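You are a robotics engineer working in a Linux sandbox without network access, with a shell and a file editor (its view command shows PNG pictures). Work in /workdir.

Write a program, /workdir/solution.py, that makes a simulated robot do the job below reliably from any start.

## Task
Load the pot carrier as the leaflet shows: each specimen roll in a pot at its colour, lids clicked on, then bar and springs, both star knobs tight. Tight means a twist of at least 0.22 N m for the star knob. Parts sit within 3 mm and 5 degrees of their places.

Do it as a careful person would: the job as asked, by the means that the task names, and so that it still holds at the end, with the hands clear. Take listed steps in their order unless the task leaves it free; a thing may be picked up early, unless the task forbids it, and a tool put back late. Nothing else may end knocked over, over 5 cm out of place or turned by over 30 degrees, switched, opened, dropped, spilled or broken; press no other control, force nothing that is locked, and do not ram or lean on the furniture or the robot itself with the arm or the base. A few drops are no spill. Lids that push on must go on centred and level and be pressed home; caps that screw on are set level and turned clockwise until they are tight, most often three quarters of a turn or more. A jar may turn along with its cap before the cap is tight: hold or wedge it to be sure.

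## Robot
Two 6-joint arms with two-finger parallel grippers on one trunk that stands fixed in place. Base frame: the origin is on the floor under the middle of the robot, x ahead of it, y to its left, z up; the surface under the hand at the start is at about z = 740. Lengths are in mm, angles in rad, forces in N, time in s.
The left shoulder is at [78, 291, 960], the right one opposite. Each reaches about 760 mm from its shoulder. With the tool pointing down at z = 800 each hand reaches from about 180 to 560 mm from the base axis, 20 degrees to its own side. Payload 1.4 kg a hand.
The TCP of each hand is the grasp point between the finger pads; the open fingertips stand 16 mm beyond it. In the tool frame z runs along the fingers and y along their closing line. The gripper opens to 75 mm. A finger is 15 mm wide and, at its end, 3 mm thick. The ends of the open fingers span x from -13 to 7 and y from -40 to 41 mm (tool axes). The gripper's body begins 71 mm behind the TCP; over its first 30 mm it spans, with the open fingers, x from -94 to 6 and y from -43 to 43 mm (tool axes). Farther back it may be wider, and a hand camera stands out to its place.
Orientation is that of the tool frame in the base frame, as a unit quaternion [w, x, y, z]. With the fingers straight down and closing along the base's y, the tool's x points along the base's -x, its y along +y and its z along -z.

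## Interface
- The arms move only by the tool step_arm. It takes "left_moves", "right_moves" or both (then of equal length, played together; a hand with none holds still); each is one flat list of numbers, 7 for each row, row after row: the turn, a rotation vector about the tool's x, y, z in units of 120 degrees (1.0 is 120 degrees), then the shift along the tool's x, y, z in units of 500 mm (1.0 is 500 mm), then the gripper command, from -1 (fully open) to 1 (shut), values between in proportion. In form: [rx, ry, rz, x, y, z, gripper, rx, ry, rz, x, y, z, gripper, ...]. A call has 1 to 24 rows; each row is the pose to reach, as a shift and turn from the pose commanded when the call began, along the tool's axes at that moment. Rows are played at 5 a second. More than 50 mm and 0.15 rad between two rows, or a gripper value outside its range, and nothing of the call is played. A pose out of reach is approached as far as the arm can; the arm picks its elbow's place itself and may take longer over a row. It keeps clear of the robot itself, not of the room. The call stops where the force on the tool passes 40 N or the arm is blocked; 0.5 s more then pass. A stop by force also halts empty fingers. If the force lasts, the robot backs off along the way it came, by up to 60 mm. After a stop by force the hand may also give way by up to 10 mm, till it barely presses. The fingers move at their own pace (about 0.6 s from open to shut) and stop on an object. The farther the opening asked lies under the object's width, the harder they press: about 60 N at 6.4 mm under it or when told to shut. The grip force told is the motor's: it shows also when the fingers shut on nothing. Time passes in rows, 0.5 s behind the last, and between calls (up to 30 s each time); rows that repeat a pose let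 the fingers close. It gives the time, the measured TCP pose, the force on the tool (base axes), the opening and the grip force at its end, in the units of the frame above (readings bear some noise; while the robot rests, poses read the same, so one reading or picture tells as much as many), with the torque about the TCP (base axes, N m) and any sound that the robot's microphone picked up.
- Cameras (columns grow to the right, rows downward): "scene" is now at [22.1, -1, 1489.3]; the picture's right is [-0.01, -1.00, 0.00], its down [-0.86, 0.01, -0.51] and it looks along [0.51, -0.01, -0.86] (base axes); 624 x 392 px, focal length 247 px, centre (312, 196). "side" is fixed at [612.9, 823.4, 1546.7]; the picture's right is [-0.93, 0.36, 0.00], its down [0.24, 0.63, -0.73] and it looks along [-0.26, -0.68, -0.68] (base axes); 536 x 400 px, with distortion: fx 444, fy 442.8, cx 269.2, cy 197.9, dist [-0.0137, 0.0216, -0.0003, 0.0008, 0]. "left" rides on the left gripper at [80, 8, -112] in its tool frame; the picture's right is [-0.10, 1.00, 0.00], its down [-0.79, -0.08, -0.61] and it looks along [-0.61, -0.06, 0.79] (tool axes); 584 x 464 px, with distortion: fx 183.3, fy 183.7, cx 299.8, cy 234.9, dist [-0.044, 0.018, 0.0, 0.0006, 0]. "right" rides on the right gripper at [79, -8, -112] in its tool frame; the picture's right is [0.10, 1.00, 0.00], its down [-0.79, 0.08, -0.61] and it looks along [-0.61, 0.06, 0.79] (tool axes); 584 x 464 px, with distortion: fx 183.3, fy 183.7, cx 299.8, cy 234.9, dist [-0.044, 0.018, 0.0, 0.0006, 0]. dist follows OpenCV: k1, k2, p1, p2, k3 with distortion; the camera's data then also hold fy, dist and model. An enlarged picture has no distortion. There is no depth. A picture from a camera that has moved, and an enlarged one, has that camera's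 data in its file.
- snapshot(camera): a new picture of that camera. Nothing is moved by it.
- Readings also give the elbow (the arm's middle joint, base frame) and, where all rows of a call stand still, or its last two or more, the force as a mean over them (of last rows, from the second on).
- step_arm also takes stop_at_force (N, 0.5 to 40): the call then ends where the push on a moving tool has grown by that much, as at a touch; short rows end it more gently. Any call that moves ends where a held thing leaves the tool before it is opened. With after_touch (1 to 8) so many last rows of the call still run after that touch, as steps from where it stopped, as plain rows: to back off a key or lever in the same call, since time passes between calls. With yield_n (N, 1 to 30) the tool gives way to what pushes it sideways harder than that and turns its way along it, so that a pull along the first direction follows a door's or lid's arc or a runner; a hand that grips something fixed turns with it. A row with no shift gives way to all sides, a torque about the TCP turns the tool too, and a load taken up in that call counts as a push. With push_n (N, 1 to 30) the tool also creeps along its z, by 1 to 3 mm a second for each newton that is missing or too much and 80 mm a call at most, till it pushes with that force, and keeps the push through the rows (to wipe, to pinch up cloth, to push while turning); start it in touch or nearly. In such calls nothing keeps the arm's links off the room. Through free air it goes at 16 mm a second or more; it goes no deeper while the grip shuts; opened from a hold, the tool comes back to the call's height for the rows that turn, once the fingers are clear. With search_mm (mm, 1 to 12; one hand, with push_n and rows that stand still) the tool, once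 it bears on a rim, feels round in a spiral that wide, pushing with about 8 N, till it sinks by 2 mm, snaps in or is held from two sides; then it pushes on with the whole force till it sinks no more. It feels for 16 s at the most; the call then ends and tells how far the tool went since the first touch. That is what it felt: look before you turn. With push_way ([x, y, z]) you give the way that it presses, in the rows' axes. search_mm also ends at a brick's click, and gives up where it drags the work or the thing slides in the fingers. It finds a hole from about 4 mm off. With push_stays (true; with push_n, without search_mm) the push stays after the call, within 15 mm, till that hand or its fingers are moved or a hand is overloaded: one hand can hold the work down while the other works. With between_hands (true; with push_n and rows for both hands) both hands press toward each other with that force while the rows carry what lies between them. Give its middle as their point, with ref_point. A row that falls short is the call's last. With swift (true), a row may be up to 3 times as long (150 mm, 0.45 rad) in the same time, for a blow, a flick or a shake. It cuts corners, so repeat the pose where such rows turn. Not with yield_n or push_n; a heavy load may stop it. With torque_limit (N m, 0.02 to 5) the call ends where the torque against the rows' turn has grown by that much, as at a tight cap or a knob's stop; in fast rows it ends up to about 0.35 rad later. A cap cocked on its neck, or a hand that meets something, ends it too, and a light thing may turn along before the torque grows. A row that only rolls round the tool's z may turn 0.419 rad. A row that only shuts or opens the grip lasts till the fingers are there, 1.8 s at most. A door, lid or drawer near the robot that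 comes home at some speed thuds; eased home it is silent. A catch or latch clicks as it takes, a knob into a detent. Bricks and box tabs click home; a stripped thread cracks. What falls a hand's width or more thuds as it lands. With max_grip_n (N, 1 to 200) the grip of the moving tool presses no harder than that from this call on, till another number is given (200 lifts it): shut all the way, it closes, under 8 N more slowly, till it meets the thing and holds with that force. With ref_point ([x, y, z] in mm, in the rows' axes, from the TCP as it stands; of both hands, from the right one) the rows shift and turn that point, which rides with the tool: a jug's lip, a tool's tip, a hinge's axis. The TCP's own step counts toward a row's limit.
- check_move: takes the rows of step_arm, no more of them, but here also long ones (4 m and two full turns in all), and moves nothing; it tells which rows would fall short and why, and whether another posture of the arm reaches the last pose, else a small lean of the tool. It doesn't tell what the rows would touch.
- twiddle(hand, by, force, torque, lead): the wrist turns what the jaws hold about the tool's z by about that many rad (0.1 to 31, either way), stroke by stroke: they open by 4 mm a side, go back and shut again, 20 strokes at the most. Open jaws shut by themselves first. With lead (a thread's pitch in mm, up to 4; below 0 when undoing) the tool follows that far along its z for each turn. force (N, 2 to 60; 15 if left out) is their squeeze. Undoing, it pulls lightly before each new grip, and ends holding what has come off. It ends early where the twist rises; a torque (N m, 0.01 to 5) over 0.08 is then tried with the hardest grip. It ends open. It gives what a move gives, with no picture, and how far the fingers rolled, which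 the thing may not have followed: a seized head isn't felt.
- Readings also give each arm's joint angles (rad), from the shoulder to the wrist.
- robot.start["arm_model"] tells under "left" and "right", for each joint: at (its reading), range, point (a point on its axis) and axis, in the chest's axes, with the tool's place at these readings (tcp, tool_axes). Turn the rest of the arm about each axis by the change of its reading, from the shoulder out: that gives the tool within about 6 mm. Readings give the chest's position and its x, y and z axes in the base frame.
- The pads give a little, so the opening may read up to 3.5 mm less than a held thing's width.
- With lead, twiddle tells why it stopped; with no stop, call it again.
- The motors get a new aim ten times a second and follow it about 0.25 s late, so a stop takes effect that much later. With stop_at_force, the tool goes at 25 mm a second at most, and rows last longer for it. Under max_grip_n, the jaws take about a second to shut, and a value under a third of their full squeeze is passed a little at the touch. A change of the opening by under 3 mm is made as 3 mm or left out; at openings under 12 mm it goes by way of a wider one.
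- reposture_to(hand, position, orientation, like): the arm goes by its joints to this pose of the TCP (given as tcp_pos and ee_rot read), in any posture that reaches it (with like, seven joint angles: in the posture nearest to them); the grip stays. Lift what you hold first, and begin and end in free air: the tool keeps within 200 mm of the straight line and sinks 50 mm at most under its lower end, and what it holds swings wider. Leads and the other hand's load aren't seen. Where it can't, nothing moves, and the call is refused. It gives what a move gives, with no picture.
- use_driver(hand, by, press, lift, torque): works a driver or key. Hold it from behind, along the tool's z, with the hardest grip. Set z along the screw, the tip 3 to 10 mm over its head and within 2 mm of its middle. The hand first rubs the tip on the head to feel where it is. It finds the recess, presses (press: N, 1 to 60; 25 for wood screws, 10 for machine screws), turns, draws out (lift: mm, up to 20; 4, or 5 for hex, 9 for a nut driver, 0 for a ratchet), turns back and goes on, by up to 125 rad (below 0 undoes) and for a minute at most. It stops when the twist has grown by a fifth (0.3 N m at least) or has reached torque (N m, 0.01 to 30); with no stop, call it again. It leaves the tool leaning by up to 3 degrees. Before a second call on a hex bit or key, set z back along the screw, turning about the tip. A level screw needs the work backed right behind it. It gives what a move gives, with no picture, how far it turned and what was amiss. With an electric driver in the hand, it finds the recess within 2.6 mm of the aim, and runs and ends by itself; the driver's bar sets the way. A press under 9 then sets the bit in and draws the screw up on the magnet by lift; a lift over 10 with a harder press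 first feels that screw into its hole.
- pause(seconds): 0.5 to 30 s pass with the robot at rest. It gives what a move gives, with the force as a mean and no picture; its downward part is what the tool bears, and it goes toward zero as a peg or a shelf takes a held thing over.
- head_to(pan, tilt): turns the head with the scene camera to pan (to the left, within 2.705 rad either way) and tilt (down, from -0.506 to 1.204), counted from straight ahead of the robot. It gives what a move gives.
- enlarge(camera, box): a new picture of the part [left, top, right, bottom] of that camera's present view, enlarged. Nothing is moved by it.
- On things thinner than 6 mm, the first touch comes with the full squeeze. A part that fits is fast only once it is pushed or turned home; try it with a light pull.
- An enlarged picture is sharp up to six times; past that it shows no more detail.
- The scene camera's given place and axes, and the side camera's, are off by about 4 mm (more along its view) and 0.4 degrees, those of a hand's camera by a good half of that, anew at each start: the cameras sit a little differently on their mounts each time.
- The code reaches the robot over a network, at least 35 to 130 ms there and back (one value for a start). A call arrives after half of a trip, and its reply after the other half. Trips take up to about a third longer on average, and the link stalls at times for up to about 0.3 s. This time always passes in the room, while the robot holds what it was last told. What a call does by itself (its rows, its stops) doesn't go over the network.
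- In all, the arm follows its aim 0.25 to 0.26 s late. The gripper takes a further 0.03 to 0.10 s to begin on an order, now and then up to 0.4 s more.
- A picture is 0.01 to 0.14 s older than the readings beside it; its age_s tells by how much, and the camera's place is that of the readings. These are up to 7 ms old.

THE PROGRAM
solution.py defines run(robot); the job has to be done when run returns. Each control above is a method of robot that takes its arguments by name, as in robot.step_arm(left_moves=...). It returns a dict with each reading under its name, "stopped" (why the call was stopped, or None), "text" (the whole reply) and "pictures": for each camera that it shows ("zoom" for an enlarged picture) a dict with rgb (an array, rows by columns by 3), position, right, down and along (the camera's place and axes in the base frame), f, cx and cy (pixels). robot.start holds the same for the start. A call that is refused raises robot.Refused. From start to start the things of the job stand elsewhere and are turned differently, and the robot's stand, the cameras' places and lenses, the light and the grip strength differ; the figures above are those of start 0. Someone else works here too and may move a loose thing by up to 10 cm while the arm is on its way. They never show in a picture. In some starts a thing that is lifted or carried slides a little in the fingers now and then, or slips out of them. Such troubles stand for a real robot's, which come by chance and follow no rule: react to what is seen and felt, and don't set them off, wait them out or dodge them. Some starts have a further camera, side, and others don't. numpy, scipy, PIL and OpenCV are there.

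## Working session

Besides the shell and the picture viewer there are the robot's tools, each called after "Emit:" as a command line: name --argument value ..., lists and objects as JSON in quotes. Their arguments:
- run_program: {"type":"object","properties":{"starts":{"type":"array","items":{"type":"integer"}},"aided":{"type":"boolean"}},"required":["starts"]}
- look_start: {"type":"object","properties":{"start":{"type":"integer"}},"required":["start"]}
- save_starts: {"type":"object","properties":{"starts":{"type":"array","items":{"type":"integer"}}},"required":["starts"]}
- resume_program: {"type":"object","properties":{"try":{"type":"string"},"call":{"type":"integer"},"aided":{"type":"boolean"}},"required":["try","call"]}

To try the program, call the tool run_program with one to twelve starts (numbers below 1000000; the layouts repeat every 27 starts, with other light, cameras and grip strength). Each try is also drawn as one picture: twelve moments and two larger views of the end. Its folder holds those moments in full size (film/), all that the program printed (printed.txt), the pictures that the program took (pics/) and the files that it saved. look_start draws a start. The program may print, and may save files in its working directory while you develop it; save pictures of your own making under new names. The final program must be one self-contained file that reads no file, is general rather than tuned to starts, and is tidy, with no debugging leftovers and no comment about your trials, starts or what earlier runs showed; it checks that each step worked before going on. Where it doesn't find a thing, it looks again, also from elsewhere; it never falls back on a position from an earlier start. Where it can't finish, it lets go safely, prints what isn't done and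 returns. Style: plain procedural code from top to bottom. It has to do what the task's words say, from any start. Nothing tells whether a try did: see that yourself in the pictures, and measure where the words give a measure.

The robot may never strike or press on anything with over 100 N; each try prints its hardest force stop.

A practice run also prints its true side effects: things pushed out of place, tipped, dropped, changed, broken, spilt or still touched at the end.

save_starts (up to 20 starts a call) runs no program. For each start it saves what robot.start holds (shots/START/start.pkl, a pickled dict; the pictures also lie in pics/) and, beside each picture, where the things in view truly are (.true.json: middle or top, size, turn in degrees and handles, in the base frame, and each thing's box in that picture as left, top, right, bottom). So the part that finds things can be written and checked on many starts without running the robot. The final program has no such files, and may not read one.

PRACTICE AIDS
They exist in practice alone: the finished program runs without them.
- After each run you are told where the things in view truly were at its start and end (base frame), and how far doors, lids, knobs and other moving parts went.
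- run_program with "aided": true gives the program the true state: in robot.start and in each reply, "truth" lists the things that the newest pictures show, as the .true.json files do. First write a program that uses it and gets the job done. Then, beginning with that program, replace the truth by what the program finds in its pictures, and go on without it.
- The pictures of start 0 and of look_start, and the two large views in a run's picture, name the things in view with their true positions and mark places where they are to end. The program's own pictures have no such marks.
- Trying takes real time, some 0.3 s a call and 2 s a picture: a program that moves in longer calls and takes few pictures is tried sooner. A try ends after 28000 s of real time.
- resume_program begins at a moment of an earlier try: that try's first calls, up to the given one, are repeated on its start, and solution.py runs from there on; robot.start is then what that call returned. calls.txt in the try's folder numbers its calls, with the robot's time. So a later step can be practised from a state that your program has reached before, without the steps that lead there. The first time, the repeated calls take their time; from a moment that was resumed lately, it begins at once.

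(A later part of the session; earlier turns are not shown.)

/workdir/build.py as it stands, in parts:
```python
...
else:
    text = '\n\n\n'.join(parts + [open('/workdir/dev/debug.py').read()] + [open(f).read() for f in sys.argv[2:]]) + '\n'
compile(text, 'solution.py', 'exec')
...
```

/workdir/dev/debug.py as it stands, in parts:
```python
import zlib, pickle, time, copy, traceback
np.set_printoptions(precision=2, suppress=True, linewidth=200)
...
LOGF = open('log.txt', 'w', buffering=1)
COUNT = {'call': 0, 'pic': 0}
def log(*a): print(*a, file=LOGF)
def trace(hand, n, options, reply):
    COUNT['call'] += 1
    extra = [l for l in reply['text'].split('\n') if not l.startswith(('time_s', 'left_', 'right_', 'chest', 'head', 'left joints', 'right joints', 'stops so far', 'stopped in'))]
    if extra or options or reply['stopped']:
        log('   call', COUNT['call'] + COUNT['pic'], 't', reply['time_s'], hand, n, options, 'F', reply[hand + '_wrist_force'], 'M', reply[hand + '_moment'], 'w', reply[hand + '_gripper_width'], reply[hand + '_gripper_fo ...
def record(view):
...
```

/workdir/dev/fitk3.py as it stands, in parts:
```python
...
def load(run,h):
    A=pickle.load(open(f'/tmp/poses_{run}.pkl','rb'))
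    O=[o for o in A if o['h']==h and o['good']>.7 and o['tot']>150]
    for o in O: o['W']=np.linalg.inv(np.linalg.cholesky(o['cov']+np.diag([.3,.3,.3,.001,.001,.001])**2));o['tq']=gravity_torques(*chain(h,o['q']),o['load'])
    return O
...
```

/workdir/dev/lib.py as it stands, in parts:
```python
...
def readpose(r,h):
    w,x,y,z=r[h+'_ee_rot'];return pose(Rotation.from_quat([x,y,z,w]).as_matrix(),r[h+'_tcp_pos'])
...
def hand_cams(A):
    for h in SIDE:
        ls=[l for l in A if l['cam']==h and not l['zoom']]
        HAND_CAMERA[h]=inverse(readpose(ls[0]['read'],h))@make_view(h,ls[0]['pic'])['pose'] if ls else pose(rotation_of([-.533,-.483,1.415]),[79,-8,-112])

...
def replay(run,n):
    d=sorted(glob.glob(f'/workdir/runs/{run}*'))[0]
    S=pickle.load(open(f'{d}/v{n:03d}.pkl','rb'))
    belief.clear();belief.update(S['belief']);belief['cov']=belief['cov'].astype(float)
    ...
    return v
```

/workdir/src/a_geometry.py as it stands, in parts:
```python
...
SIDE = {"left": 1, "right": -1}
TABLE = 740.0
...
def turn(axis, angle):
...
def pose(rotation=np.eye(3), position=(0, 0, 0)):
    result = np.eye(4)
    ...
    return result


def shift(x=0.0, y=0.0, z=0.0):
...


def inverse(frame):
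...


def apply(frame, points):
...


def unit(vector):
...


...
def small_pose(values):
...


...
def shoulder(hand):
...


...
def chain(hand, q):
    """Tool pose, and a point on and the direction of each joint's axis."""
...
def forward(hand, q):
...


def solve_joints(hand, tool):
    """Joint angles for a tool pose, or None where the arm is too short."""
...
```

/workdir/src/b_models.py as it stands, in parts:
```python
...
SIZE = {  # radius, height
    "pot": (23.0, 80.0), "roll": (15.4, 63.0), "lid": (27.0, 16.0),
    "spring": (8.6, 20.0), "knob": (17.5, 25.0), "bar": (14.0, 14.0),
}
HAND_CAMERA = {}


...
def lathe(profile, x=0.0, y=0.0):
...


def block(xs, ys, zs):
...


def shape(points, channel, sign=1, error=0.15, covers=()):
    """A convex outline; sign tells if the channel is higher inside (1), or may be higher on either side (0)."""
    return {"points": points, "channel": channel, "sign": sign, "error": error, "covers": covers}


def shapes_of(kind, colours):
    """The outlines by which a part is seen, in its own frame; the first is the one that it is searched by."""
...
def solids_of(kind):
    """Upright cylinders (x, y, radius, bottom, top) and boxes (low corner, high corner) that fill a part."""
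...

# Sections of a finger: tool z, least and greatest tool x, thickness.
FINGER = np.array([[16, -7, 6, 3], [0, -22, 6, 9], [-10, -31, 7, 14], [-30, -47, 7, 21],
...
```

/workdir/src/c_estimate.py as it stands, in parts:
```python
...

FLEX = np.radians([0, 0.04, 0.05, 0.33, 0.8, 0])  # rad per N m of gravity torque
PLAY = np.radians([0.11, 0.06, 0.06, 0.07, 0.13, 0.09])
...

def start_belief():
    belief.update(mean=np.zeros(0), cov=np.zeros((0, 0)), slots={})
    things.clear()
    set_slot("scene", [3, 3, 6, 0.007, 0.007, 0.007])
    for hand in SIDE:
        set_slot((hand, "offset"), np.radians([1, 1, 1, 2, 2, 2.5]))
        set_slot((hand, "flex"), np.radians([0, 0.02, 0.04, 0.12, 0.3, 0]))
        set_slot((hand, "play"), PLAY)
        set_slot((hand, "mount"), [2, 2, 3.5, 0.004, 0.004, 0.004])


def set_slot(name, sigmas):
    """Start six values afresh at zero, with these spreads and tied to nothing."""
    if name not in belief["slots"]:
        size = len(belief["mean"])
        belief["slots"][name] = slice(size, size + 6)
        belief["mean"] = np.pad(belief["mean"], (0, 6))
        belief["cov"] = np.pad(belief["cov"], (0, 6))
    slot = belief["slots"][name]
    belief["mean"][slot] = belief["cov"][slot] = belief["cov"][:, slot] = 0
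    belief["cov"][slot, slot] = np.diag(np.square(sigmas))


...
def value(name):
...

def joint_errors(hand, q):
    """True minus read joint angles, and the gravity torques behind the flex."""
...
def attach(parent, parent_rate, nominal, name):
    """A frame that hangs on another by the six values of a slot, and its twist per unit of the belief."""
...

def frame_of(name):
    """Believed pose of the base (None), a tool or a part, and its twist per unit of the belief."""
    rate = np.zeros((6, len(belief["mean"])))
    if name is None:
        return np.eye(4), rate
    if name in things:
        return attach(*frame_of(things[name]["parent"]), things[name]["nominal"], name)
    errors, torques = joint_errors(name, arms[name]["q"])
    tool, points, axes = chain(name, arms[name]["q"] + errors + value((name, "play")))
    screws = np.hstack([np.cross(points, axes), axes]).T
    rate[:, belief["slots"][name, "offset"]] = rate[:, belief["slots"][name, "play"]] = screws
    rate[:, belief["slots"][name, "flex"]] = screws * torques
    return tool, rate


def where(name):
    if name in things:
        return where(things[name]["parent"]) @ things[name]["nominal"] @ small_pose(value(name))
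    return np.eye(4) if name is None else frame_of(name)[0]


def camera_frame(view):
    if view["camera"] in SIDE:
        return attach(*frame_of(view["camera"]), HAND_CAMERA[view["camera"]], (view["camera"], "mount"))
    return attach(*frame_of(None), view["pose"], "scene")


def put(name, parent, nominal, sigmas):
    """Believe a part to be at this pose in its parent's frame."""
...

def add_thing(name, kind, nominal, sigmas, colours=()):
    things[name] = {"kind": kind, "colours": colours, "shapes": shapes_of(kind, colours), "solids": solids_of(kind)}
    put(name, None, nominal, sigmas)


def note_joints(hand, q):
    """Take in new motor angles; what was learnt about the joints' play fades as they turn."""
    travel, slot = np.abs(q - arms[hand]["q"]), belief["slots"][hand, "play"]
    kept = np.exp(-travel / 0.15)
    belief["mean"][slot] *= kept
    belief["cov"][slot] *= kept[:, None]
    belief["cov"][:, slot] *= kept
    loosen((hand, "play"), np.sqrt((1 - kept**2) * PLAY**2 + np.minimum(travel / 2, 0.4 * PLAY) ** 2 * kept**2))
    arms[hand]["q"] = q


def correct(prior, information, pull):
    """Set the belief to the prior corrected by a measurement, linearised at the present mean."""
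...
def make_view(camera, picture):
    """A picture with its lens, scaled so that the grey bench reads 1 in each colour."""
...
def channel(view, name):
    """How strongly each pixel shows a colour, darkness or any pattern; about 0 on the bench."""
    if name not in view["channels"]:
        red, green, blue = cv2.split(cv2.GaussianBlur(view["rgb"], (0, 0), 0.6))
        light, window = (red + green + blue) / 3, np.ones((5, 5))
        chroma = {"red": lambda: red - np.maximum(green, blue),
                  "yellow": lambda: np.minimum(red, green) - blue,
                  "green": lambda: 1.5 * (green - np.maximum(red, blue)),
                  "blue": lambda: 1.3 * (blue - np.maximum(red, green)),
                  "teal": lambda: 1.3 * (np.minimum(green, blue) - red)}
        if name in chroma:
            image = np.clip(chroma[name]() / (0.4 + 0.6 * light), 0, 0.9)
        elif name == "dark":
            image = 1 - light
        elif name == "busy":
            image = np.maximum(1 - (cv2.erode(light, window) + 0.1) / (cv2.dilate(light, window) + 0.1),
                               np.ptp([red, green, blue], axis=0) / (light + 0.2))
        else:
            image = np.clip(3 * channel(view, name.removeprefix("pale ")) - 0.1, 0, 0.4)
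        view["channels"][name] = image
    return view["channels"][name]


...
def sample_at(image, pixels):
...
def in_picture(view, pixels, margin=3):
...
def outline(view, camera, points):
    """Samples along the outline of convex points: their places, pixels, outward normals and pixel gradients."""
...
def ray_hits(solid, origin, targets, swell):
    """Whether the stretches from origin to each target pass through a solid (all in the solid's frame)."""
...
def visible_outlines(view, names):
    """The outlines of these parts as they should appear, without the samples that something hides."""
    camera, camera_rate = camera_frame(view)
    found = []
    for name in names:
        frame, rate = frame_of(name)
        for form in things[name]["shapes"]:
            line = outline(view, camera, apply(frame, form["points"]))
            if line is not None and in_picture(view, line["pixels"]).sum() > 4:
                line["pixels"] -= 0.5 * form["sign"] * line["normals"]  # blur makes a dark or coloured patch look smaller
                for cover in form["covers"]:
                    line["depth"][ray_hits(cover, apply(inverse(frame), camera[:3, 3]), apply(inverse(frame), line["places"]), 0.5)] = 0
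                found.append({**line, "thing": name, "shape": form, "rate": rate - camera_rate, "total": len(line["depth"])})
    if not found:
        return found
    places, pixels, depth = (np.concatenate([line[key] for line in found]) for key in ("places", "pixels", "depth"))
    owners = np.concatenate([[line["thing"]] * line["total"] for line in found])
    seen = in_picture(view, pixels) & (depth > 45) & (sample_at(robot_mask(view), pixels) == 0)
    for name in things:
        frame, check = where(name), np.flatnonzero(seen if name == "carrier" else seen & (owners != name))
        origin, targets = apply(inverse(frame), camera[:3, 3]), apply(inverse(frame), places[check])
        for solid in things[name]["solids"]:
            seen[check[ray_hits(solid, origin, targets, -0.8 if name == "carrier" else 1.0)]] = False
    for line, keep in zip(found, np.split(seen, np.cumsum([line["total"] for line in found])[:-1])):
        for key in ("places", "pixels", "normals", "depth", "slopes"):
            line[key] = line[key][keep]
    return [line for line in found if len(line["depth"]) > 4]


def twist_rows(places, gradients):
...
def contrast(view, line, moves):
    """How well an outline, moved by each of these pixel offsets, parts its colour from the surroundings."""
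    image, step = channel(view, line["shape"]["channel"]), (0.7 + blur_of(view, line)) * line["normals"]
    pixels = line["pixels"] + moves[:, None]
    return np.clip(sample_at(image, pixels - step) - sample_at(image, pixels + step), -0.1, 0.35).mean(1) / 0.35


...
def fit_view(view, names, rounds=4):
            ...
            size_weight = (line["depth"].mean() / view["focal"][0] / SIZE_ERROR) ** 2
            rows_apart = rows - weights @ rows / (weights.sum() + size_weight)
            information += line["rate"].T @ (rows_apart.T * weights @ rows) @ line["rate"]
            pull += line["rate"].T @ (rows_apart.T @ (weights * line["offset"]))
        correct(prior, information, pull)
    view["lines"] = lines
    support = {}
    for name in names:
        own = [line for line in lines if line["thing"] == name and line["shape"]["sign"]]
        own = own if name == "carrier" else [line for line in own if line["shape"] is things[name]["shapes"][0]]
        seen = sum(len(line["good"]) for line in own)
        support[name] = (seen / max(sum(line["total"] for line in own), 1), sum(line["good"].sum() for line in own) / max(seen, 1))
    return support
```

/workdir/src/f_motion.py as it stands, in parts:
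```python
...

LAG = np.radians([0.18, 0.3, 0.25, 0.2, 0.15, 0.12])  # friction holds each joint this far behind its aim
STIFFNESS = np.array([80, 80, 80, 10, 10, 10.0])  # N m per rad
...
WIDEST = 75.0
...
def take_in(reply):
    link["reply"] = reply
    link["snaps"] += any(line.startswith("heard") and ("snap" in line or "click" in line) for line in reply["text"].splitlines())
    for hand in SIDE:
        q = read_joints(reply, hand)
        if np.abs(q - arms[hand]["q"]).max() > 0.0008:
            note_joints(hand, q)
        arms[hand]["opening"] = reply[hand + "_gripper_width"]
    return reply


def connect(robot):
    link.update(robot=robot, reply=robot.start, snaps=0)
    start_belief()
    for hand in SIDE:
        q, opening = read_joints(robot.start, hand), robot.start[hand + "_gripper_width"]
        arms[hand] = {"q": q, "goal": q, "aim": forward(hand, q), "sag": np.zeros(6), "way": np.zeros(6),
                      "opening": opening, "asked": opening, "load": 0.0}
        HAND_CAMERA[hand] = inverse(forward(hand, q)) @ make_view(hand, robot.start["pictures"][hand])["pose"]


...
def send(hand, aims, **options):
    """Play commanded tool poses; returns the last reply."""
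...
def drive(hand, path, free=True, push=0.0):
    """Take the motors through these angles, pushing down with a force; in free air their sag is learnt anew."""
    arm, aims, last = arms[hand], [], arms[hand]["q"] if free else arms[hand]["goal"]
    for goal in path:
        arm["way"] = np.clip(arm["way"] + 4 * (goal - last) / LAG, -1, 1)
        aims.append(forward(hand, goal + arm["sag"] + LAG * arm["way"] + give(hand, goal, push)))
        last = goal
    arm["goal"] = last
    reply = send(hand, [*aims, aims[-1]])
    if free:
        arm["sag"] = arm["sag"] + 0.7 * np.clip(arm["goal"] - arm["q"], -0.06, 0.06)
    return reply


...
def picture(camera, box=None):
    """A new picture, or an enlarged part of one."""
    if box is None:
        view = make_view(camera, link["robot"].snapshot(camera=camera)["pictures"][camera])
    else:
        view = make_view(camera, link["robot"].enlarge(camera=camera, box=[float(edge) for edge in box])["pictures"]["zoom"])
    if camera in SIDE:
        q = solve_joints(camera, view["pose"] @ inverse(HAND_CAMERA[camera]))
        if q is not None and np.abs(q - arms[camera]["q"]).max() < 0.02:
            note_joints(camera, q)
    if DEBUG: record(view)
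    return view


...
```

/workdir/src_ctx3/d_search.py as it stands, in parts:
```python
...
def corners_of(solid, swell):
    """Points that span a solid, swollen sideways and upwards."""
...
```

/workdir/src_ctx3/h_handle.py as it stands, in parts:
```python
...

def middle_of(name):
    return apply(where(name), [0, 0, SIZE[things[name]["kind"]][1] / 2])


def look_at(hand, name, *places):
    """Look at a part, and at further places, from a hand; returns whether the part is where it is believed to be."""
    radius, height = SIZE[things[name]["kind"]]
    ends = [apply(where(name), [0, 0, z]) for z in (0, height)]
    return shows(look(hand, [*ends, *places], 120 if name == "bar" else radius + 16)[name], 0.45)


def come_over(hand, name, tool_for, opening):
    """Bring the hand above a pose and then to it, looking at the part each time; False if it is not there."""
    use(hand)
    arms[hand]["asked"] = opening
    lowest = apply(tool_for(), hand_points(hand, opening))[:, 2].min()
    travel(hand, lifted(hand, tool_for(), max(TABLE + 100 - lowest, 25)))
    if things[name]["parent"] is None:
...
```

View /workdir/m.png

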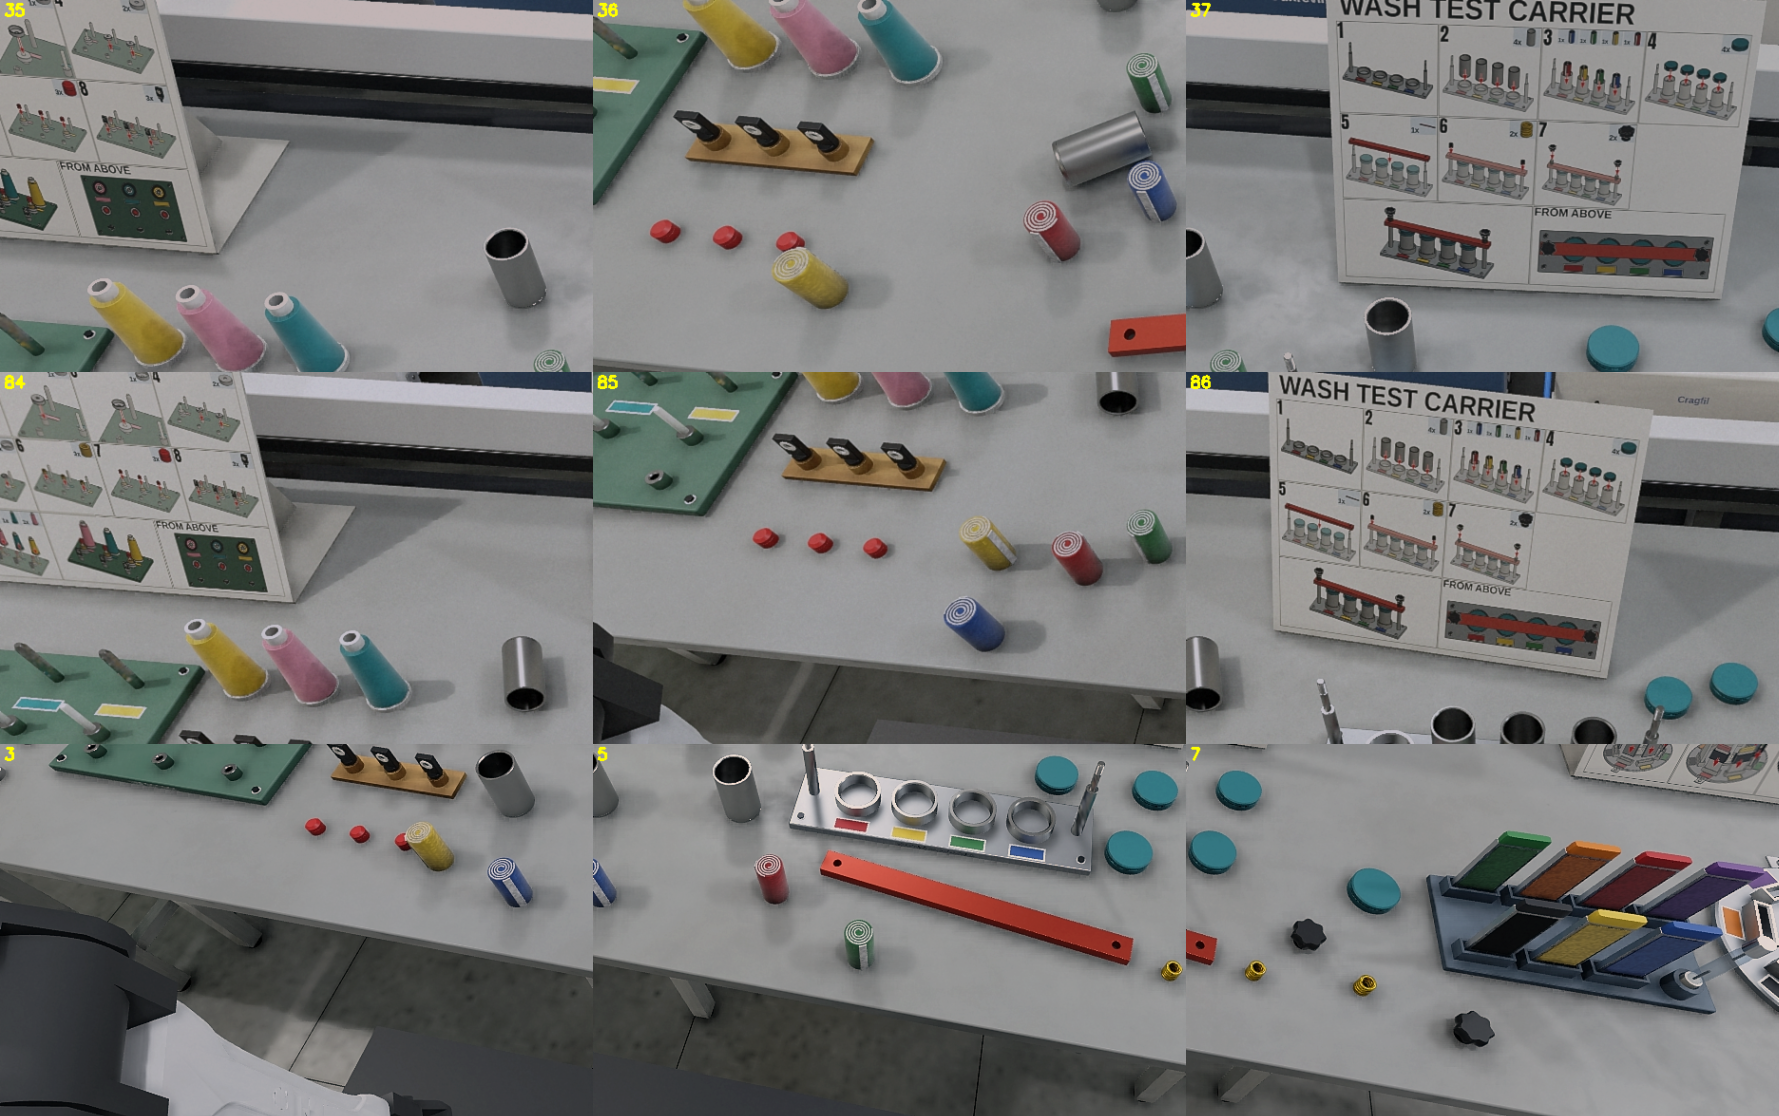

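```bash
cd /workdir && cat > dev/stat.py <<'E'
import sys,glob,re,collections,numpy as np
for d in sorted(glob.glob(f'/workdir/runs/{sys.argv[1]}*')):
    try: L=open(d+'/log.txt').read().split('\n')
    except OSError: continue
    st=[(int(l.split()[1]),float(l.split()[2])) for l in L if l.startswith('   settle')]
    pk=[];n=0
    for l in L:
        if l.startswith('   peck'): n+=1
        if l.startswith('placed'): pk.append(l.split()[1][0]+str(n) if 'roll' not in l else 'r'+str(n));n=0
    if st: print(d[-8:],'settle n',len(st),'att %.1f'%np.mean([s[0] for s in st]),'fail',sum(s[0]==6 for s in st),'>1.5:',sum(s[1]>1.5 and s[0]==6 for s in st),' '.join(pk),'mish',sum(l.startswith('MISHAP') for l in L),[l.split()[2] for l in L if l.startswith('checkpoint')][-1:])
E
mv dev/stat.py dev/runstat.py; python3 dev/runstat.py 016; grep -h "^fetch" runs/016_start1{00,06,07,09,11}/log.txt | awk '{print $2,$3,$(NF-3),$(NF-2),$(NF-1),$NF}' | paste - - - - - - | cut -c1-220
```

```text
start100 settle n 122 att 3.2 fail 37 >1.5: 26 p1 p1 p1 p1 r1 r1 r1 r1 l1 l1 l4 l1 b1 s1 s1 k1 k1 mish 5 ['2224.1']
start102 settle n 22 att 3.6 fail 10 >1.5: 8 p1 p1 p1 mish 6 ['292.5']
start103 settle n 56 att 3.8 fail 25 >1.5: 17 p1 p2 p1 p1 r1 r1 r1 r1 l1 mish 6 ['771.4']
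start106 settle n 126 att 3.2 fail 40 >1.5: 20 p1 p1 p1 p1 r1 r1 r1 r1 l1 l1 l1 l6 b4 s1 s2 k1 k2 mish 0 ['2244.5']
start107 settle n 118 att 3.4 fail 35 >1.5: 16 p1 p2 p1 p2 r1 r1 r1 r1 l4 l1 l1 l2 b1 s1 s1 k1 k1 mish 0 ['1987.2']
start108 settle n 152 att 3.8 fail 68 >1.5: 45 p1 p1 p1 p1 r1 r1 r1 r1 l2 l2 l2 l4 b10 s1 s1 k4 k1 mish 1 ['2421.5']
start109 settle n 139 att 3.2 fail 42 >1.5: 24 p1 p1 p2 p1 r2 r1 r1 r1 l4 l2 l1 l1 b1 s1 s4 k1 k1 mish 8 ['2541.9']
start110 settle n 6 att 2.7 fail 2 >1.5: 0 p1 mish 5 ['119.7']
pot 4 right 35 0 None	pot 3 left 40 0 None	pot 1 left 30 0 None	pot 2 left 25 0 None	red roll left 25 0 None	yellow roll left 35 0 None
green roll right 25 0 None	blue roll right 45 0 None	lid 2 right 35 0 None	lid 3 right 35 72 None	lid 1 right 50 0 None	lid 1 right 50 0 None
lid 1 right 50 0 None	lid 1 right 50 0 None	lid 1 right 50 0 None	lid 4 right 20 -36 None	lid 4 right 20 0 None	spring 1 right 45 -24 None
spring 2 right 15 0 None	knob 1 right 45 -36 None	knob 2 right 25 0 None	pot 3 left 30 0 None	pot 1 left 20 0 None	pot 2 left 30 0 None
pot 4 left 45 0 None	red roll left 10 0 None	yellow roll left 15 0 None	green roll left 20 12 None	blue roll left 30 -36 None	lid 3 left 35 0 None
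lid 2 right 30 12 None	lid 4 right 25 0 None	lid 1 right 35 0 None	spring 1 [346.71 -7.33 740. ]	spring 1 left 10 0 None	spring 2 right 10 -60 None
knob 1 left 15 0 None	knob 2 right 15 48 None	pot 2 left 40 0 None	pot 3 left 30 0 None	pot 1 left 25 0 None	pot 4 left 30 0 None
red roll left 20 0 None	yellow roll left 25 0 None	green roll right 25 -24 None	blue roll right 15 0 None	lid 1 right 30 0 None	lid 4 right 20 0 None
lid 2 right 20 0 None	lid 3 right 30 -72 None	spring 2 right 40 -60 None	spring 1 right 10 0 None	knob 1 right 40 0 None	knob 2 right 15 12 None
pot 1 left 40 0 None	pot 2 left 30 0 None	pot 3 left 30 -12 None	pot 4 left 40 0 None	red roll left 20 0 None	yellow roll left 25 0 None
green roll left 35 0 None	blue roll left 40 0 None	lid 3 right 50 -48 None	lid 3 right 50 -48 None	lid 3 right 50 -48 None	lid 3 right 50 -48 None
lid 3 right 50 -48 None	lid 1 right 40 0 None	lid 2 right 40 0 None	lid 2 right 40 -48 None	lid 1 right 30 0 None	lid 4 right 50 0 None
lid 4 right 50 0 None	lid 4 right 45 0 None	spring 2 left 25 0 None	spring 1 right 25 0 None	knob 1 left 45 0 None	knob 2 right 25 0 None
pot 4 right 60 24 None	pot 4 right 60 24 None	pot 4 right 60 24 None	pot 4 right 60 24 None	pot 4 right 60 24 None	
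```

```bash
cd /workdir && cp -r src src_ctx4 && rm -rf src_ctx3 && grep -n "forward(\|solve_joints(\|chain(" src/[c-i]_*.py | cut -c1-190
```

```text
src/c_estimate.py:49:    torques = gravity_torques(*chain(hand, q), arms[hand]["load"])
src/c_estimate.py:71:    tool, points, axes = chain(name, arms[name]["q"] + errors + value((name, "play")))
src/c_estimate.py:257:            points = chain(hand, arms[hand]["q"])[1]
src/e_plan.py:88:    q = solve_joints(hand, tool)
src/e_plan.py:169:            return solve_joints(hand, moved)
src/e_plan.py:182:    ends = [forward(hand, q) for q in (start, goal)]
src/e_plan.py:193:                way = np.array([forward(hand, q) for q in between(corners[number], corners[number + 1], 9)])
src/f_motion.py:18:    finer = solve_joints(hand, pose(forward(hand, q)[:3, :3], reply[hand + "_tcp_pos"]))
src/f_motion.py:38:        arms[hand] = {"q": q, "goal": q, "aim": forward(hand, q), "sag": np.zeros(6), "way": np.zeros(6),
src/f_motion.py:40:        HAND_CAMERA[hand] = inverse(forward(hand, q)) @ make_view(hand, robot.start["pictures"][hand])["pose"]
src/f_motion.py:70:            arm.update(aim=forward(hand, arm["q"]), goal=arm["q"], sag=np.zeros(6), way=np.zeros(6))
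src/f_motion.py:77:    tool, points, axes = chain(hand, q)
src/f_motion.py:95:        aims.append(forward(hand, goal + arm["sag"] + LAG * arm["way"] + give(hand, goal, push)))
src/f_motion.py:116:    path = itertools.takewhile(lambda q: joint_room(q) > -0.1, (solve_joints(hand, tool) for tool in tools))
src/f_motion.py:122:    start = where(hand) if free else forward(hand, arms[hand]["goal"] + joints_now(hand) - arms[hand]["q"])
src/f_motion.py:153:        q = solve_joints(camera, view["pose"] @ inverse(HAND_CAMERA[camera]))
src/f_motion.py:202:    if DEBUG: log('   way', round(price, 2), corners and [forward(hand, c)[:3, 3].round().tolist() for c in corners])
src/h_handle.py:170:        if DEBUG: log('   push', push, link['reply'][hand + '_wrist_force'], (forward(hand, arms[hand]['q']) - forward(hand, arms[hand]['goal']))[:3, 3])
src/i_job.py:127:    _, hand, tool = min(options, key=lambda option: option[0] + 20 * np.abs(levers(option[1], solve_joints(*option[1:]))[3:5, 2]).max())
```

```bash
cd /workdir && python3 - <<'E'
import re
def sub(path, old, new, count=1):
    t=open(path).read()
    assert t.count(old)>=1, (path, old)
    open(path,'w').write(t.replace(old,new) if count==0 else t.replace(old,new,count))
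p='src/c_estimate.py'
t=open(p).read()
a=t.index('FLEX = np.radians'); b=t.index('def set_slot')
t=t[:a]+'''FLEX = np.radians([0, 0.05, 0.025, 0.45, 1.15, 0])  # rad per N m of gravity torque
BACKLASH = np.radians([0.11, 0, 0, 0, 0, 0])  # gravity takes it up in the other joints
PLAY = np.radians([0.06, 0.045, 0.045, 0.08, 0.1, 0.07])  # what is left unexplained in each joint
BASE_PITCH = np.radians(-0.8)
MID_REACH = np.radians([0, 46, -35, -11, 0, 0])
ON_TABLE = np.array([1, 1, 0, 0, 0, 0.0])

belief = {}  # mean, covariance and the named slots in them
arms = {}  # per hand: joint angles as read, opening, load and the pose last commanded
things = {}  # per part: kind, the frame it hangs on, its nominal pose there, its shapes


def start_belief():
    """At first only this is known: a hand may be turned by degrees, but at mid reach its TCP reads nearly true."""
    belief.update(mean=np.zeros(0), cov=np.zeros((0, 0)), slots={})
    things.clear()
    set_slot("scene", [3, 3, 6, 0.007, 0.007, 0.007])
    for hand in SIDE:
        set_slot((hand, "base"), [30, 30, 30, 0.003, 0.007, 0.003])
        set_slot((hand, "offset"), np.radians([0.5, 0.5, 0.4, 3, 2.2, 1.6]))
        set_slot((hand, "flex"), np.radians([0, 0.015, 0.025, 0.12, 0.35, 0]))
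        set_slot((hand, "play"), PLAY)
        set_slot((hand, "mount"), [2, 2.5, 3.5, 0.003, 0.003, 0.003])
        value((hand, "base"))[4] = BASE_PITCH
        tool, rate = tool_frame(hand, MID_REACH)
        rows = twist_rows(np.tile(tool[:3, 3], (3, 1)), np.eye(3)) @ rate / 3.0
        correct((belief["mean"], belief["cov"]), rows.T @ rows, rows.T @ (forward(hand, MID_REACH) - tool)[:3, 3] / 3.0)


'''+t[b:]
a=t.index('def frame_of(name)'); b=t.index('def where(name)')
t=t[:a]+'''def base_error(hand):
    return shift(*shoulder(hand)) @ small_pose(value((hand, "base"))) @ shift(*-shoulder(hand))


def tool_pose(hand, q):
    """Where the tool truly is when the joints truly stand at q."""
    return base_error(hand) @ forward(hand, q)


def joints_for(hand, tool):
    """The true joint angles for a true tool pose, or None where the arm is too short."""
    return solve_joints(hand, inverse(base_error(hand)) @ tool)


def tool_frame(hand, q):
    """Believed pose of a tool at these readings, and its twist per unit of the belief."""
    errors, torques = joint_errors(hand, q)
    tool, points, axes = chain(hand, q + errors + value((hand, "play")))
    base, rate = attach(*frame_of(None), shift(*shoulder(hand)), (hand, "base"))
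    points, axes = apply(base, points - shoulder(hand)), axes @ base[:3, :3].T
    screws = np.hstack([np.cross(points, axes), axes]).T
    rate[:, belief["slots"][hand, "offset"]] = rate[:, belief["slots"][hand, "play"]] = screws
    rate[:, belief["slots"][hand, "flex"]] = screws * torques
    return base_error(hand) @ tool, rate


def frame_of(name):
    """Believed pose of the base (None), a tool or a part, and its twist per unit of the belief."""
    if name is None:
        return np.eye(4), np.zeros((6, len(belief["mean"])))
    if name in SIDE:
        return tool_frame(name, arms[name]["q"])
    return attach(*frame_of(things[name]["parent"]), things[name]["nominal"], name)


'''+t[b:]
t=t.replace('''def note_joints(hand, q):
    """Take in new motor angles; what was learnt about the joints' play fades as they turn."""
    travel, slot''','''def note_joints(hand, read):
    """Take in new motor angles; the links follow after their backlash, and what was learnt about their play fades."""
    q = np.clip(arms[hand]["q"], read - BACKLASH, read + BACKLASH)
    travel, slot''').replace('''    arms[hand]["q"] = q
''','''    arms[hand].update(q=q, read=read)
''')
t=t.replace('''            image = 1 - light
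''','''            image = 1 - np.maximum(np.maximum(red, green), blue)
''')
open(p,'w').write(t)

p='src/e_plan.py'
sub(p,'    q = solve_joints(hand, tool)\n','    q = joints_for(hand, tool)\n')
sub(p,'return solve_joints(hand, moved)','return joints_for(hand, moved)')
sub(p,'ends = [forward(hand, q)','ends = [tool_pose(hand, q)')
sub(p,'np.array([forward(hand, q) for q in between','np.array([tool_pose(hand, q) for q in between')
p='src/f_motion.py'
sub(p,'LAG = np.radians([0.18, 0.3, 0.25, 0.2, 0.15, 0.12])  # friction holds each joint this far behind its aim','LAG = np.radians([0.18, 0.3, 0.25, 0.2, 0.15, 0.12]) + BACKLASH  # friction holds each joint this far behind its aim')
sub(p,'if np.abs(q - arms[hand]["q"]).max() > 0.0008:','if np.abs(q - arms[hand]["read"]).max() > 0.0008:')
sub(p,'''    start_belief()
    for hand in SIDE:''','''    for hand in SIDE:''')
sub(p,'''arms[hand] = {"q": q, "goal": q,''','''arms[hand] = {"read": q, "q": q, "goal": q,''')
sub(p,'"asked": opening,','"asked": WIDEST,')
sub(p,'''robot.start["pictures"][hand])["pose"]
''','''robot.start["pictures"][hand])["pose"]
    start_belief()
''')
sub(p,'arm.update(aim=forward(hand, arm["q"]),','arm.update(aim=forward(hand, arm["read"]),')
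sub(p,'(solve_joints(hand, tool) for tool in tools)','(joints_for(hand, tool) for tool in tools)')
sub(p,'else forward(hand, arms[hand]["goal"] + joints_now','else tool_pose(hand, arms[hand]["goal"] + joints_now')
sub(p,'''    reply = send(hand, [*aims, aims[-1]])
''','''    reply = send(hand, [*aims, aims[-1]])
    behind = [goal - arm["read"] for goal in path if abs(goal[0] - arm["read"][0]) > 0.012]
    if free and behind and not reply["stopped"]:
        arm["q"] = arm["read"] + BACKLASH * np.sign(behind[-1])
''')
sub(p,'np.abs(q - arms[camera]["q"]).max() < 0.02','np.abs(q - arms[camera]["read"]).max() < 0.02')
sub('src/i_job.py','solve_joints(*option[1:])','joints_for(*option[1:])')
sub('dev/debug.py',"""    COUNT['call'] += 1
""","""    COUNT['call'] += 1
    a = arms[hand]; qa = solve_joints(hand, a['aim'])
    if qa is not None: print(COUNT['call'] + COUNT['pic'], reply['time_s'], SIDE[hand], n, a['load'], *np.round(np.degrees(np.r_[qa, a['read'], a['goal'], a['sag']]), 3), *np.round(a['way'], 2), sys._getframe(3).f_code.co_name, sys._getframe(min(5, len(traceback.extract_stack()) - 1)).f_code.co_name, file=JOINTF)
""")
sub('dev/debug.py',"import zlib,","import sys, zlib,")
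sub('dev/debug.py',"COUNT = {","JOINTF = open('joints.txt', 'w', buffering=1)\nCOUNT = {")
E
cat dev/det.py; cat dev/exp3.py | head -40; sed -n 1,40p dev/exp6.py
```

```text
from lib import *
import lib
lib.DEBUG=len(sys.argv)>2
ims=[]
ORDER=[('carrier','carrier',()),('bar','bar',())]+[(f'pot{k}','pot',()) for k in range(4)]+[(f'lid{k}','lid',()) for k in range(4)]+[(c,'roll',(c,)) for c in COLOURS]+[(f'spring{k}','spring',()) for k in range(2)]+[(f'knob{k}','knob',()) for k in range(2)]
for s in eval(sys.argv[1]):
    A=pickle.load(open(f'/workdir/runs/008_start{s}/log.pkl','rb'));t=time.time()
    start_belief();hand_cams(A);set_arms(A[0]['read'])
    V=[make_view('scene',l['pic']) for l in A[:7]]
    out=[]
    for n,k,c in ORDER:
        if not search(V,n,k,c): out.append(n+' MISSING');continue
        p=where(n)[:2,3]
        if k=='carrier': out.append(f"{p} {things[n]['colours']}");continue
        d=min(np.linalg.norm(p-t['centre'][:2]) for t in A[0]['truth'] if kind_of(t['name'])==k)
        out.append(f'{n} {d:.0f}')
    print(s,round(time.time()-t),' '.join(out))
def run(robot):
    setup(robot)
    park={h:fk(h,[SIDE[h]*1.6,-.45,.3,0,0,0]) for h in SIDE}
    for h in SIDE:
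        if now(h)[2,3]<1000: go(h,tool([300,300*SIDE[h],1010],0,.05))
        go(h,park[h])
    pan=robot.start['head pan, tilt'][0]
    keep(robot.head_to(pan=pan,tilt=.97))
    pic('scene',tag='survey')
    for x0 in (40,212,384):
        for y0 in (70,170): pic('scene',[x0,y0,x0+200,y0+126],'survey')
    th=robot.start['truth']
    b=[t for t in th if 'bar' in t['name']][0];c=np.array(b['centre'][:2]);c=c+110*c/np.linalg.norm(c)
    for h in SIDE:
        if h=='right' and pan>.6: continue
        a=radial(h,*c);d=np.hypot(c[0]-60,c[1]-300*SIDE[h])
        for da,r,z,dy,lean in((.45,.7,1020,-.9,.25),(0,.85,960,0,.2),(-.15,.85,980,.9,.5),(.7,.8,960,.2,.1)):
            aa=a+da*SIDE[h];r=min(r*d,470)
            while True:
                T=tool([60+r*np.cos(aa),300*SIDE[h]+r*np.sin(aa),z],aa+dy*SIDE[h],lean)
                if ok(ik(h,T),.05): break
                r-=10
                assert r>100
            go(h,T);pic(h,tag='cal')
            if dy==0: pic(h,[130,30,470,300],'calz')
        pic(h,[225,170,375,289],'fing')
        go(h,park[h])
    LOG[0]['truth']=th
    dump()
def run(robot):
    connect(robot); survey(); h = 'right'; use(h)
    lids = sorted(loose('lid'), key=lambda n: np.linalg.norm((where(n)[:3, 3] - shoulder(h))[:2]))
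    def touch(name, off):
        P = lambda: where(name)[:3, 3] + 16 * UP + off
        price, _, T = min(touch_options(relief(name), P(), [h]), key=lambda o: o[0] + 2 * abs(levers(h, solve_joints(h, o[2]))[3, 2]))
        D = T[:3, 3] - P(); tool = lambda: pose(T[:3, :3], P() + D)
        log('touch', name, price, np.degrees(solve_joints(h, T)), levers(h, solve_joints(h, T))[:, 2])
        come_over(h, name, lambda: shift(z=8) @ tool(), 0); settle(h, shift(z=5) @ tool(), 1.5)
        slide(h, tool(), 3, free=False, push=1); return tool()
    name = lids[3]; inward = np.r_[unit((shoulder(h) - where(name)[:3, 3])[:2]), 0]
    T = touch(name, 12 * inward); p0 = where(name)[:3, 3]
    for k in range(1, 5):
        r = slide(h, shift(*(20 * k * inward)) @ T, 5, free=False, push=3)
        log('drag', k, (where(h) - T)[:3, 3], r[h + '_wrist_force'])
    slide(h, shift(z=40) @ shift(*(90 * inward)) @ T); put(name, None, on_bench(p0 + 80 * inward), ON_TABLE * 10); look(h, [middle_of(name)], 90)
    for name in lids[1:3]:
        T = touch(name, 0)
        for push in range(3, 37, 3):
            r = drive(h, [arms[h]['goal']], free=False, push=push)
            a = arms[h]['aim']; m = forward(h, arms[h]['q'])
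            log('push', push, r[h + '_wrist_force'], 'dq', np.degrees(solve_joints(h, a) - arms[h]['q']), 'dp', round(np.linalg.norm((a - m)[:3, 3])), 'rot', round(np.degrees(np.linalg.norm(vector_of(a[:3, :3].T @ m[:3, :3])))), (where(h) - T)[:3, 3])
            if r['stopped']: break
        else:
            for push in range(30, 0, -6): drive(h, [arms[h]['goal']], free=False, push=push)
        slide(h, shift(z=30) @ T)
    park(h)
```

```bash
cd /workdir && python3 - <<'E'
def sub(path, old, new):
    t=open(path).read()
    assert t.count(old)==1, (path, old, t.count(old))
    open(path,'w').write(t.replace(old,new))
p='src/b_models.py'
sub(p,'''def shape(points, channel, sign=1, error=0.15, covers=()):
    """A convex outline; sign tells if the channel is higher inside (1), or may be higher on either side (0)."""
    return {"points": points, "channel": channel, "sign": sign, "error": error, "covers": covers}
''','''def shape(points, channel, sign=1, error=0.15, covers=()):
    """A convex outline; sign tells if the channel is higher inside (1), or may be higher on either side (0)."""
    return {"points": points, "channel": channel, "sign": sign, "error": error, "covers": covers,
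            "flat": np.ptp(points[:, 2]) == 0}
''')
sub(p,'''HAND_CAMERA = {}
''','''TILTS = {"pot": (0, 90, 180), "roll": (0, 90), "lid": (0, 90, 180), "spring": (0, 90), "knob": (0, 60, 90, 180)}  # at rest
HAND_CAMERA = {}
''')
sub(p,'''# Sections of a finger''','''def corners_of(solid, swell=0.0):
    """Points that span a solid, swollen to all sides."""
    if len(solid) == 2:
        return block(*[(low - swell, high + swell) for low, high in zip(*solid)])
    x, y, radius, bottom, top = solid
    return lathe([(radius + swell, bottom - swell), (radius + swell, top + swell)], x, y)


def solid_distance(solid, points):
    """Signed distance of points from a solid, all in the solid's frame."""
    if len(solid) == 2:
        beyond = np.maximum(solid[0] - points, points - solid[1])
    else:
        x, y, radius, bottom, top = solid
        beyond = np.stack([np.hypot(points[..., 0] - x, points[..., 1] - y) - radius,
                           np.maximum(bottom - points[..., 2], points[..., 2] - top)], -1)
    return np.sqrt(np.square(np.maximum(beyond, 0)).sum(-1)) + np.minimum(beyond.max(-1), 0)


def on_bench(place, yaw=0.0):
    return pose(turn(2, yaw), [place[0], place[1], TABLE])


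def resting(kind, place, yaw=0.0, tilt=0):
    """The pose of a part on the bench with its middle over a place, its top tilted by so many degrees towards yaw."""
    frame = pose(turn(2, yaw) @ turn(1, np.radians(tilt))) @ shift(z=-SIZE[kind][1] / 2)
    lowest = min(apply(frame, corners_of(solid))[:, 2].min() for solid in solids_of(kind))
    return shift(place[0], place[1], TABLE - lowest) @ frame


# Sections of a finger''')
p='src/c_estimate.py'
sub(p,'''def camera_frame(view):
    if view["camera"] in SIDE:
        return attach(*frame_of(view["camera"]), HAND_CAMERA[view["camera"]], (view["camera"], "mount"))
    return attach(*frame_of(None), view["pose"], "scene")
''','''def middle_of(name):
    return apply(where(name), [0, 0, SIZE[things[name]["kind"]][1] / 2])


def tilt_of(name):
    """How far (degrees) a part's axis is from upright."""
    return np.degrees(np.arccos(np.clip(where(name)[2, 2], -1, 1)))


def camera_frame(view):
    """Believed pose of a picture's camera and its twist; a kept picture, with no camera named, has a fixed pose."""
    if view["camera"] in SIDE:
        return attach(*frame_of(view["camera"]), HAND_CAMERA[view["camera"]], (view["camera"], "mount"))
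    if view["camera"] == "scene":
        return attach(*frame_of(None), view["pose"], "scene")
    return view["pose"], frame_of(None)[1]
''')
sub(p,'''def add_thing(name, kind, nominal, sigmas, colours=()):
    things[name] = {"kind": kind, "colours": colours, "shapes": shapes_of(kind, colours), "solids": solids_of(kind)}
    put(name, None, nominal, sigmas)
''','''def add_thing(name, kind, frame, colours=()):
    things[name] = {"kind": kind, "colours": colours, "shapes": shapes_of(kind, colours), "solids": solids_of(kind)}
    put(name, None, frame, np.zeros(6))


def unsettle(name, spread, turning=0.0):
    """Allow that a loose part has slid and turned; one that lies on something else may also have tilted."""
    frame, slot = where(name), belief["slots"][name]
    raised = min(apply(frame, corners_of(solid))[:, 2].min() for solid in things[name]["solids"]) > TABLE + 0.5
    sigmas = [spread, spread, raised * spread, raised * spread / 30, raised * spread / 30, spread / 150 + turning]
    root = np.kron(np.eye(2), frame[:3, :3].T) * sigmas
    belief["cov"][slot, slot] += root @ root.T
''')
sub(p,'''        frame, rate = frame_of(name)
        for form in things[name]["shapes"]:
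            line = outline(view, camera, apply(frame, form["points"]))
            if line is not None and in_picture(view, line["pixels"]).sum() > 4:
''','''        frame, rate = frame_of(name)
        eye = apply(inverse(frame), camera[:3, 3])
        for form in things[name]["shapes"]:
            edge_on = form["flat"] and unit(eye - form["points"].mean(0))[2] < 0.2
            line = None if edge_on else outline(view, camera, apply(frame, form["points"]))
            if line is not None and in_picture(view, line["pixels"]).sum() > 4:
''')
sub(p,'''ray_hits(cover, apply(inverse(frame), camera[:3, 3]), apply(inverse(frame), line["places"]), 0.5)''','''ray_hits(cover, eye, apply(inverse(frame), line["places"]), 0.5)''')
sub(p,'''    return np.clip(sample_at(image, pixels - step) - sample_at(image, pixels + step), -0.1, 0.35).mean(1) / 0.35
''','''    drop = sample_at(image, pixels - step) - sample_at(image, pixels + step)
    return np.clip(drop if line["shape"]["sign"] else np.abs(drop), -0.1, 0.35).mean(1) / 0.35
''')
sub(p,'''        own = [line for line in lines if line["thing"] == name and line["shape"]["sign"]]
        own = own if name == "carrier" else [line for line in own if line["shape"] is things[name]["shapes"][0]]
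''','''        own = [line for line in lines if line["thing"] == name]
        own = [line for line in own if line["shape"]["sign"]] if name == "carrier" else own[:1]
''')
E
cat > dev/cand.py <<'E'
# rank candidates per kind on recorded surveys, with features
from lib import *
from lay2 import truth
def first_views(run,first=1):
    V=[replay(run,n) for n in range(first,first+7)]
    for h in SIDE: arms[h].setdefault('read',arms[h]['q'])
    start_belief()
    for v in V: v.pop('mask',None)
    return V
def old_views(s):
    A=pickle.load(open(f'/workdir/runs/008_start{s}/log.pkl','rb'));arms.clear()
    for h in SIDE: arms[h]={'load':0.,'q':solve_joints(h,readpose(A[0]['read'],h)),'opening':75}
    hand_cams(A);start_belief()
    return [make_view('scene',l['pic']) for l in A[:7]]
def views_of(s): return old_views(s) if s in(30,32,34,38,45,50) else first_views(os.path.basename(sorted(glob.glob(f'/workdir/runs/*_start{s}'))[-1]))
E
grep -n "add_thing\|ON_TABLE" src/*.py | cut -c1-170
```

```text
src/c_estimate.py:11:ON_TABLE = np.array([1, 1, 0, 0, 0, 0.0])
src/c_estimate.py:137:def add_thing(name, kind, frame, colours=()):
src/d_search.py:88:    put(name, None, frame, ON_TABLE * 5 + [0, 0, 0, 0, 0, 0.03 * (things[name]["kind"] in ("bar", "carrier"))])
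src/d_search.py:108:    add_thing(name, kind, np.eye(4), np.zeros(6), colours)
src/d_search.py:115:        add_thing(name, kind, frame, np.zeros(6), labels)
src/g_survey.py:47:                loosen(name, ON_TABLE * 1.5 + [0, 0, 0, 0, 0, 0.01 * (name == "bar")])
src/g_survey.py:78:    add_thing("fingertips", "fingertips", np.eye(4), np.zeros(6))
src/h_handle.py:24:        loosen(name, ON_TABLE * 1.5)
src/h_handle.py:158:    let_go(hand, name, None, on_bench(where(name)[:3, 3], np.arctan2(frame[1, 0], frame[0, 0])), ON_TABLE * 1.5 + [0, 0, 0, 0, 0, 0.01 * (name == "bar
src/h_handle.py:197:    put(name, None, shift(*0.9 * way) @ where(name), ON_TABLE * 8)
src/i_job.py:51:    put(name, None, on_bench(where(name)[:3, 3]), ON_TABLE * 5)
src/i_job.py:79:    let_go(hand, name, "carrier", seat("carrier", point, yaw), ON_TABLE * 0.6)
src/i_job.py:87:    let_go(hand, name, pot, seat(pot, [0, 0, ROLL_SEAT], yaw), ON_TABLE * 2)
```

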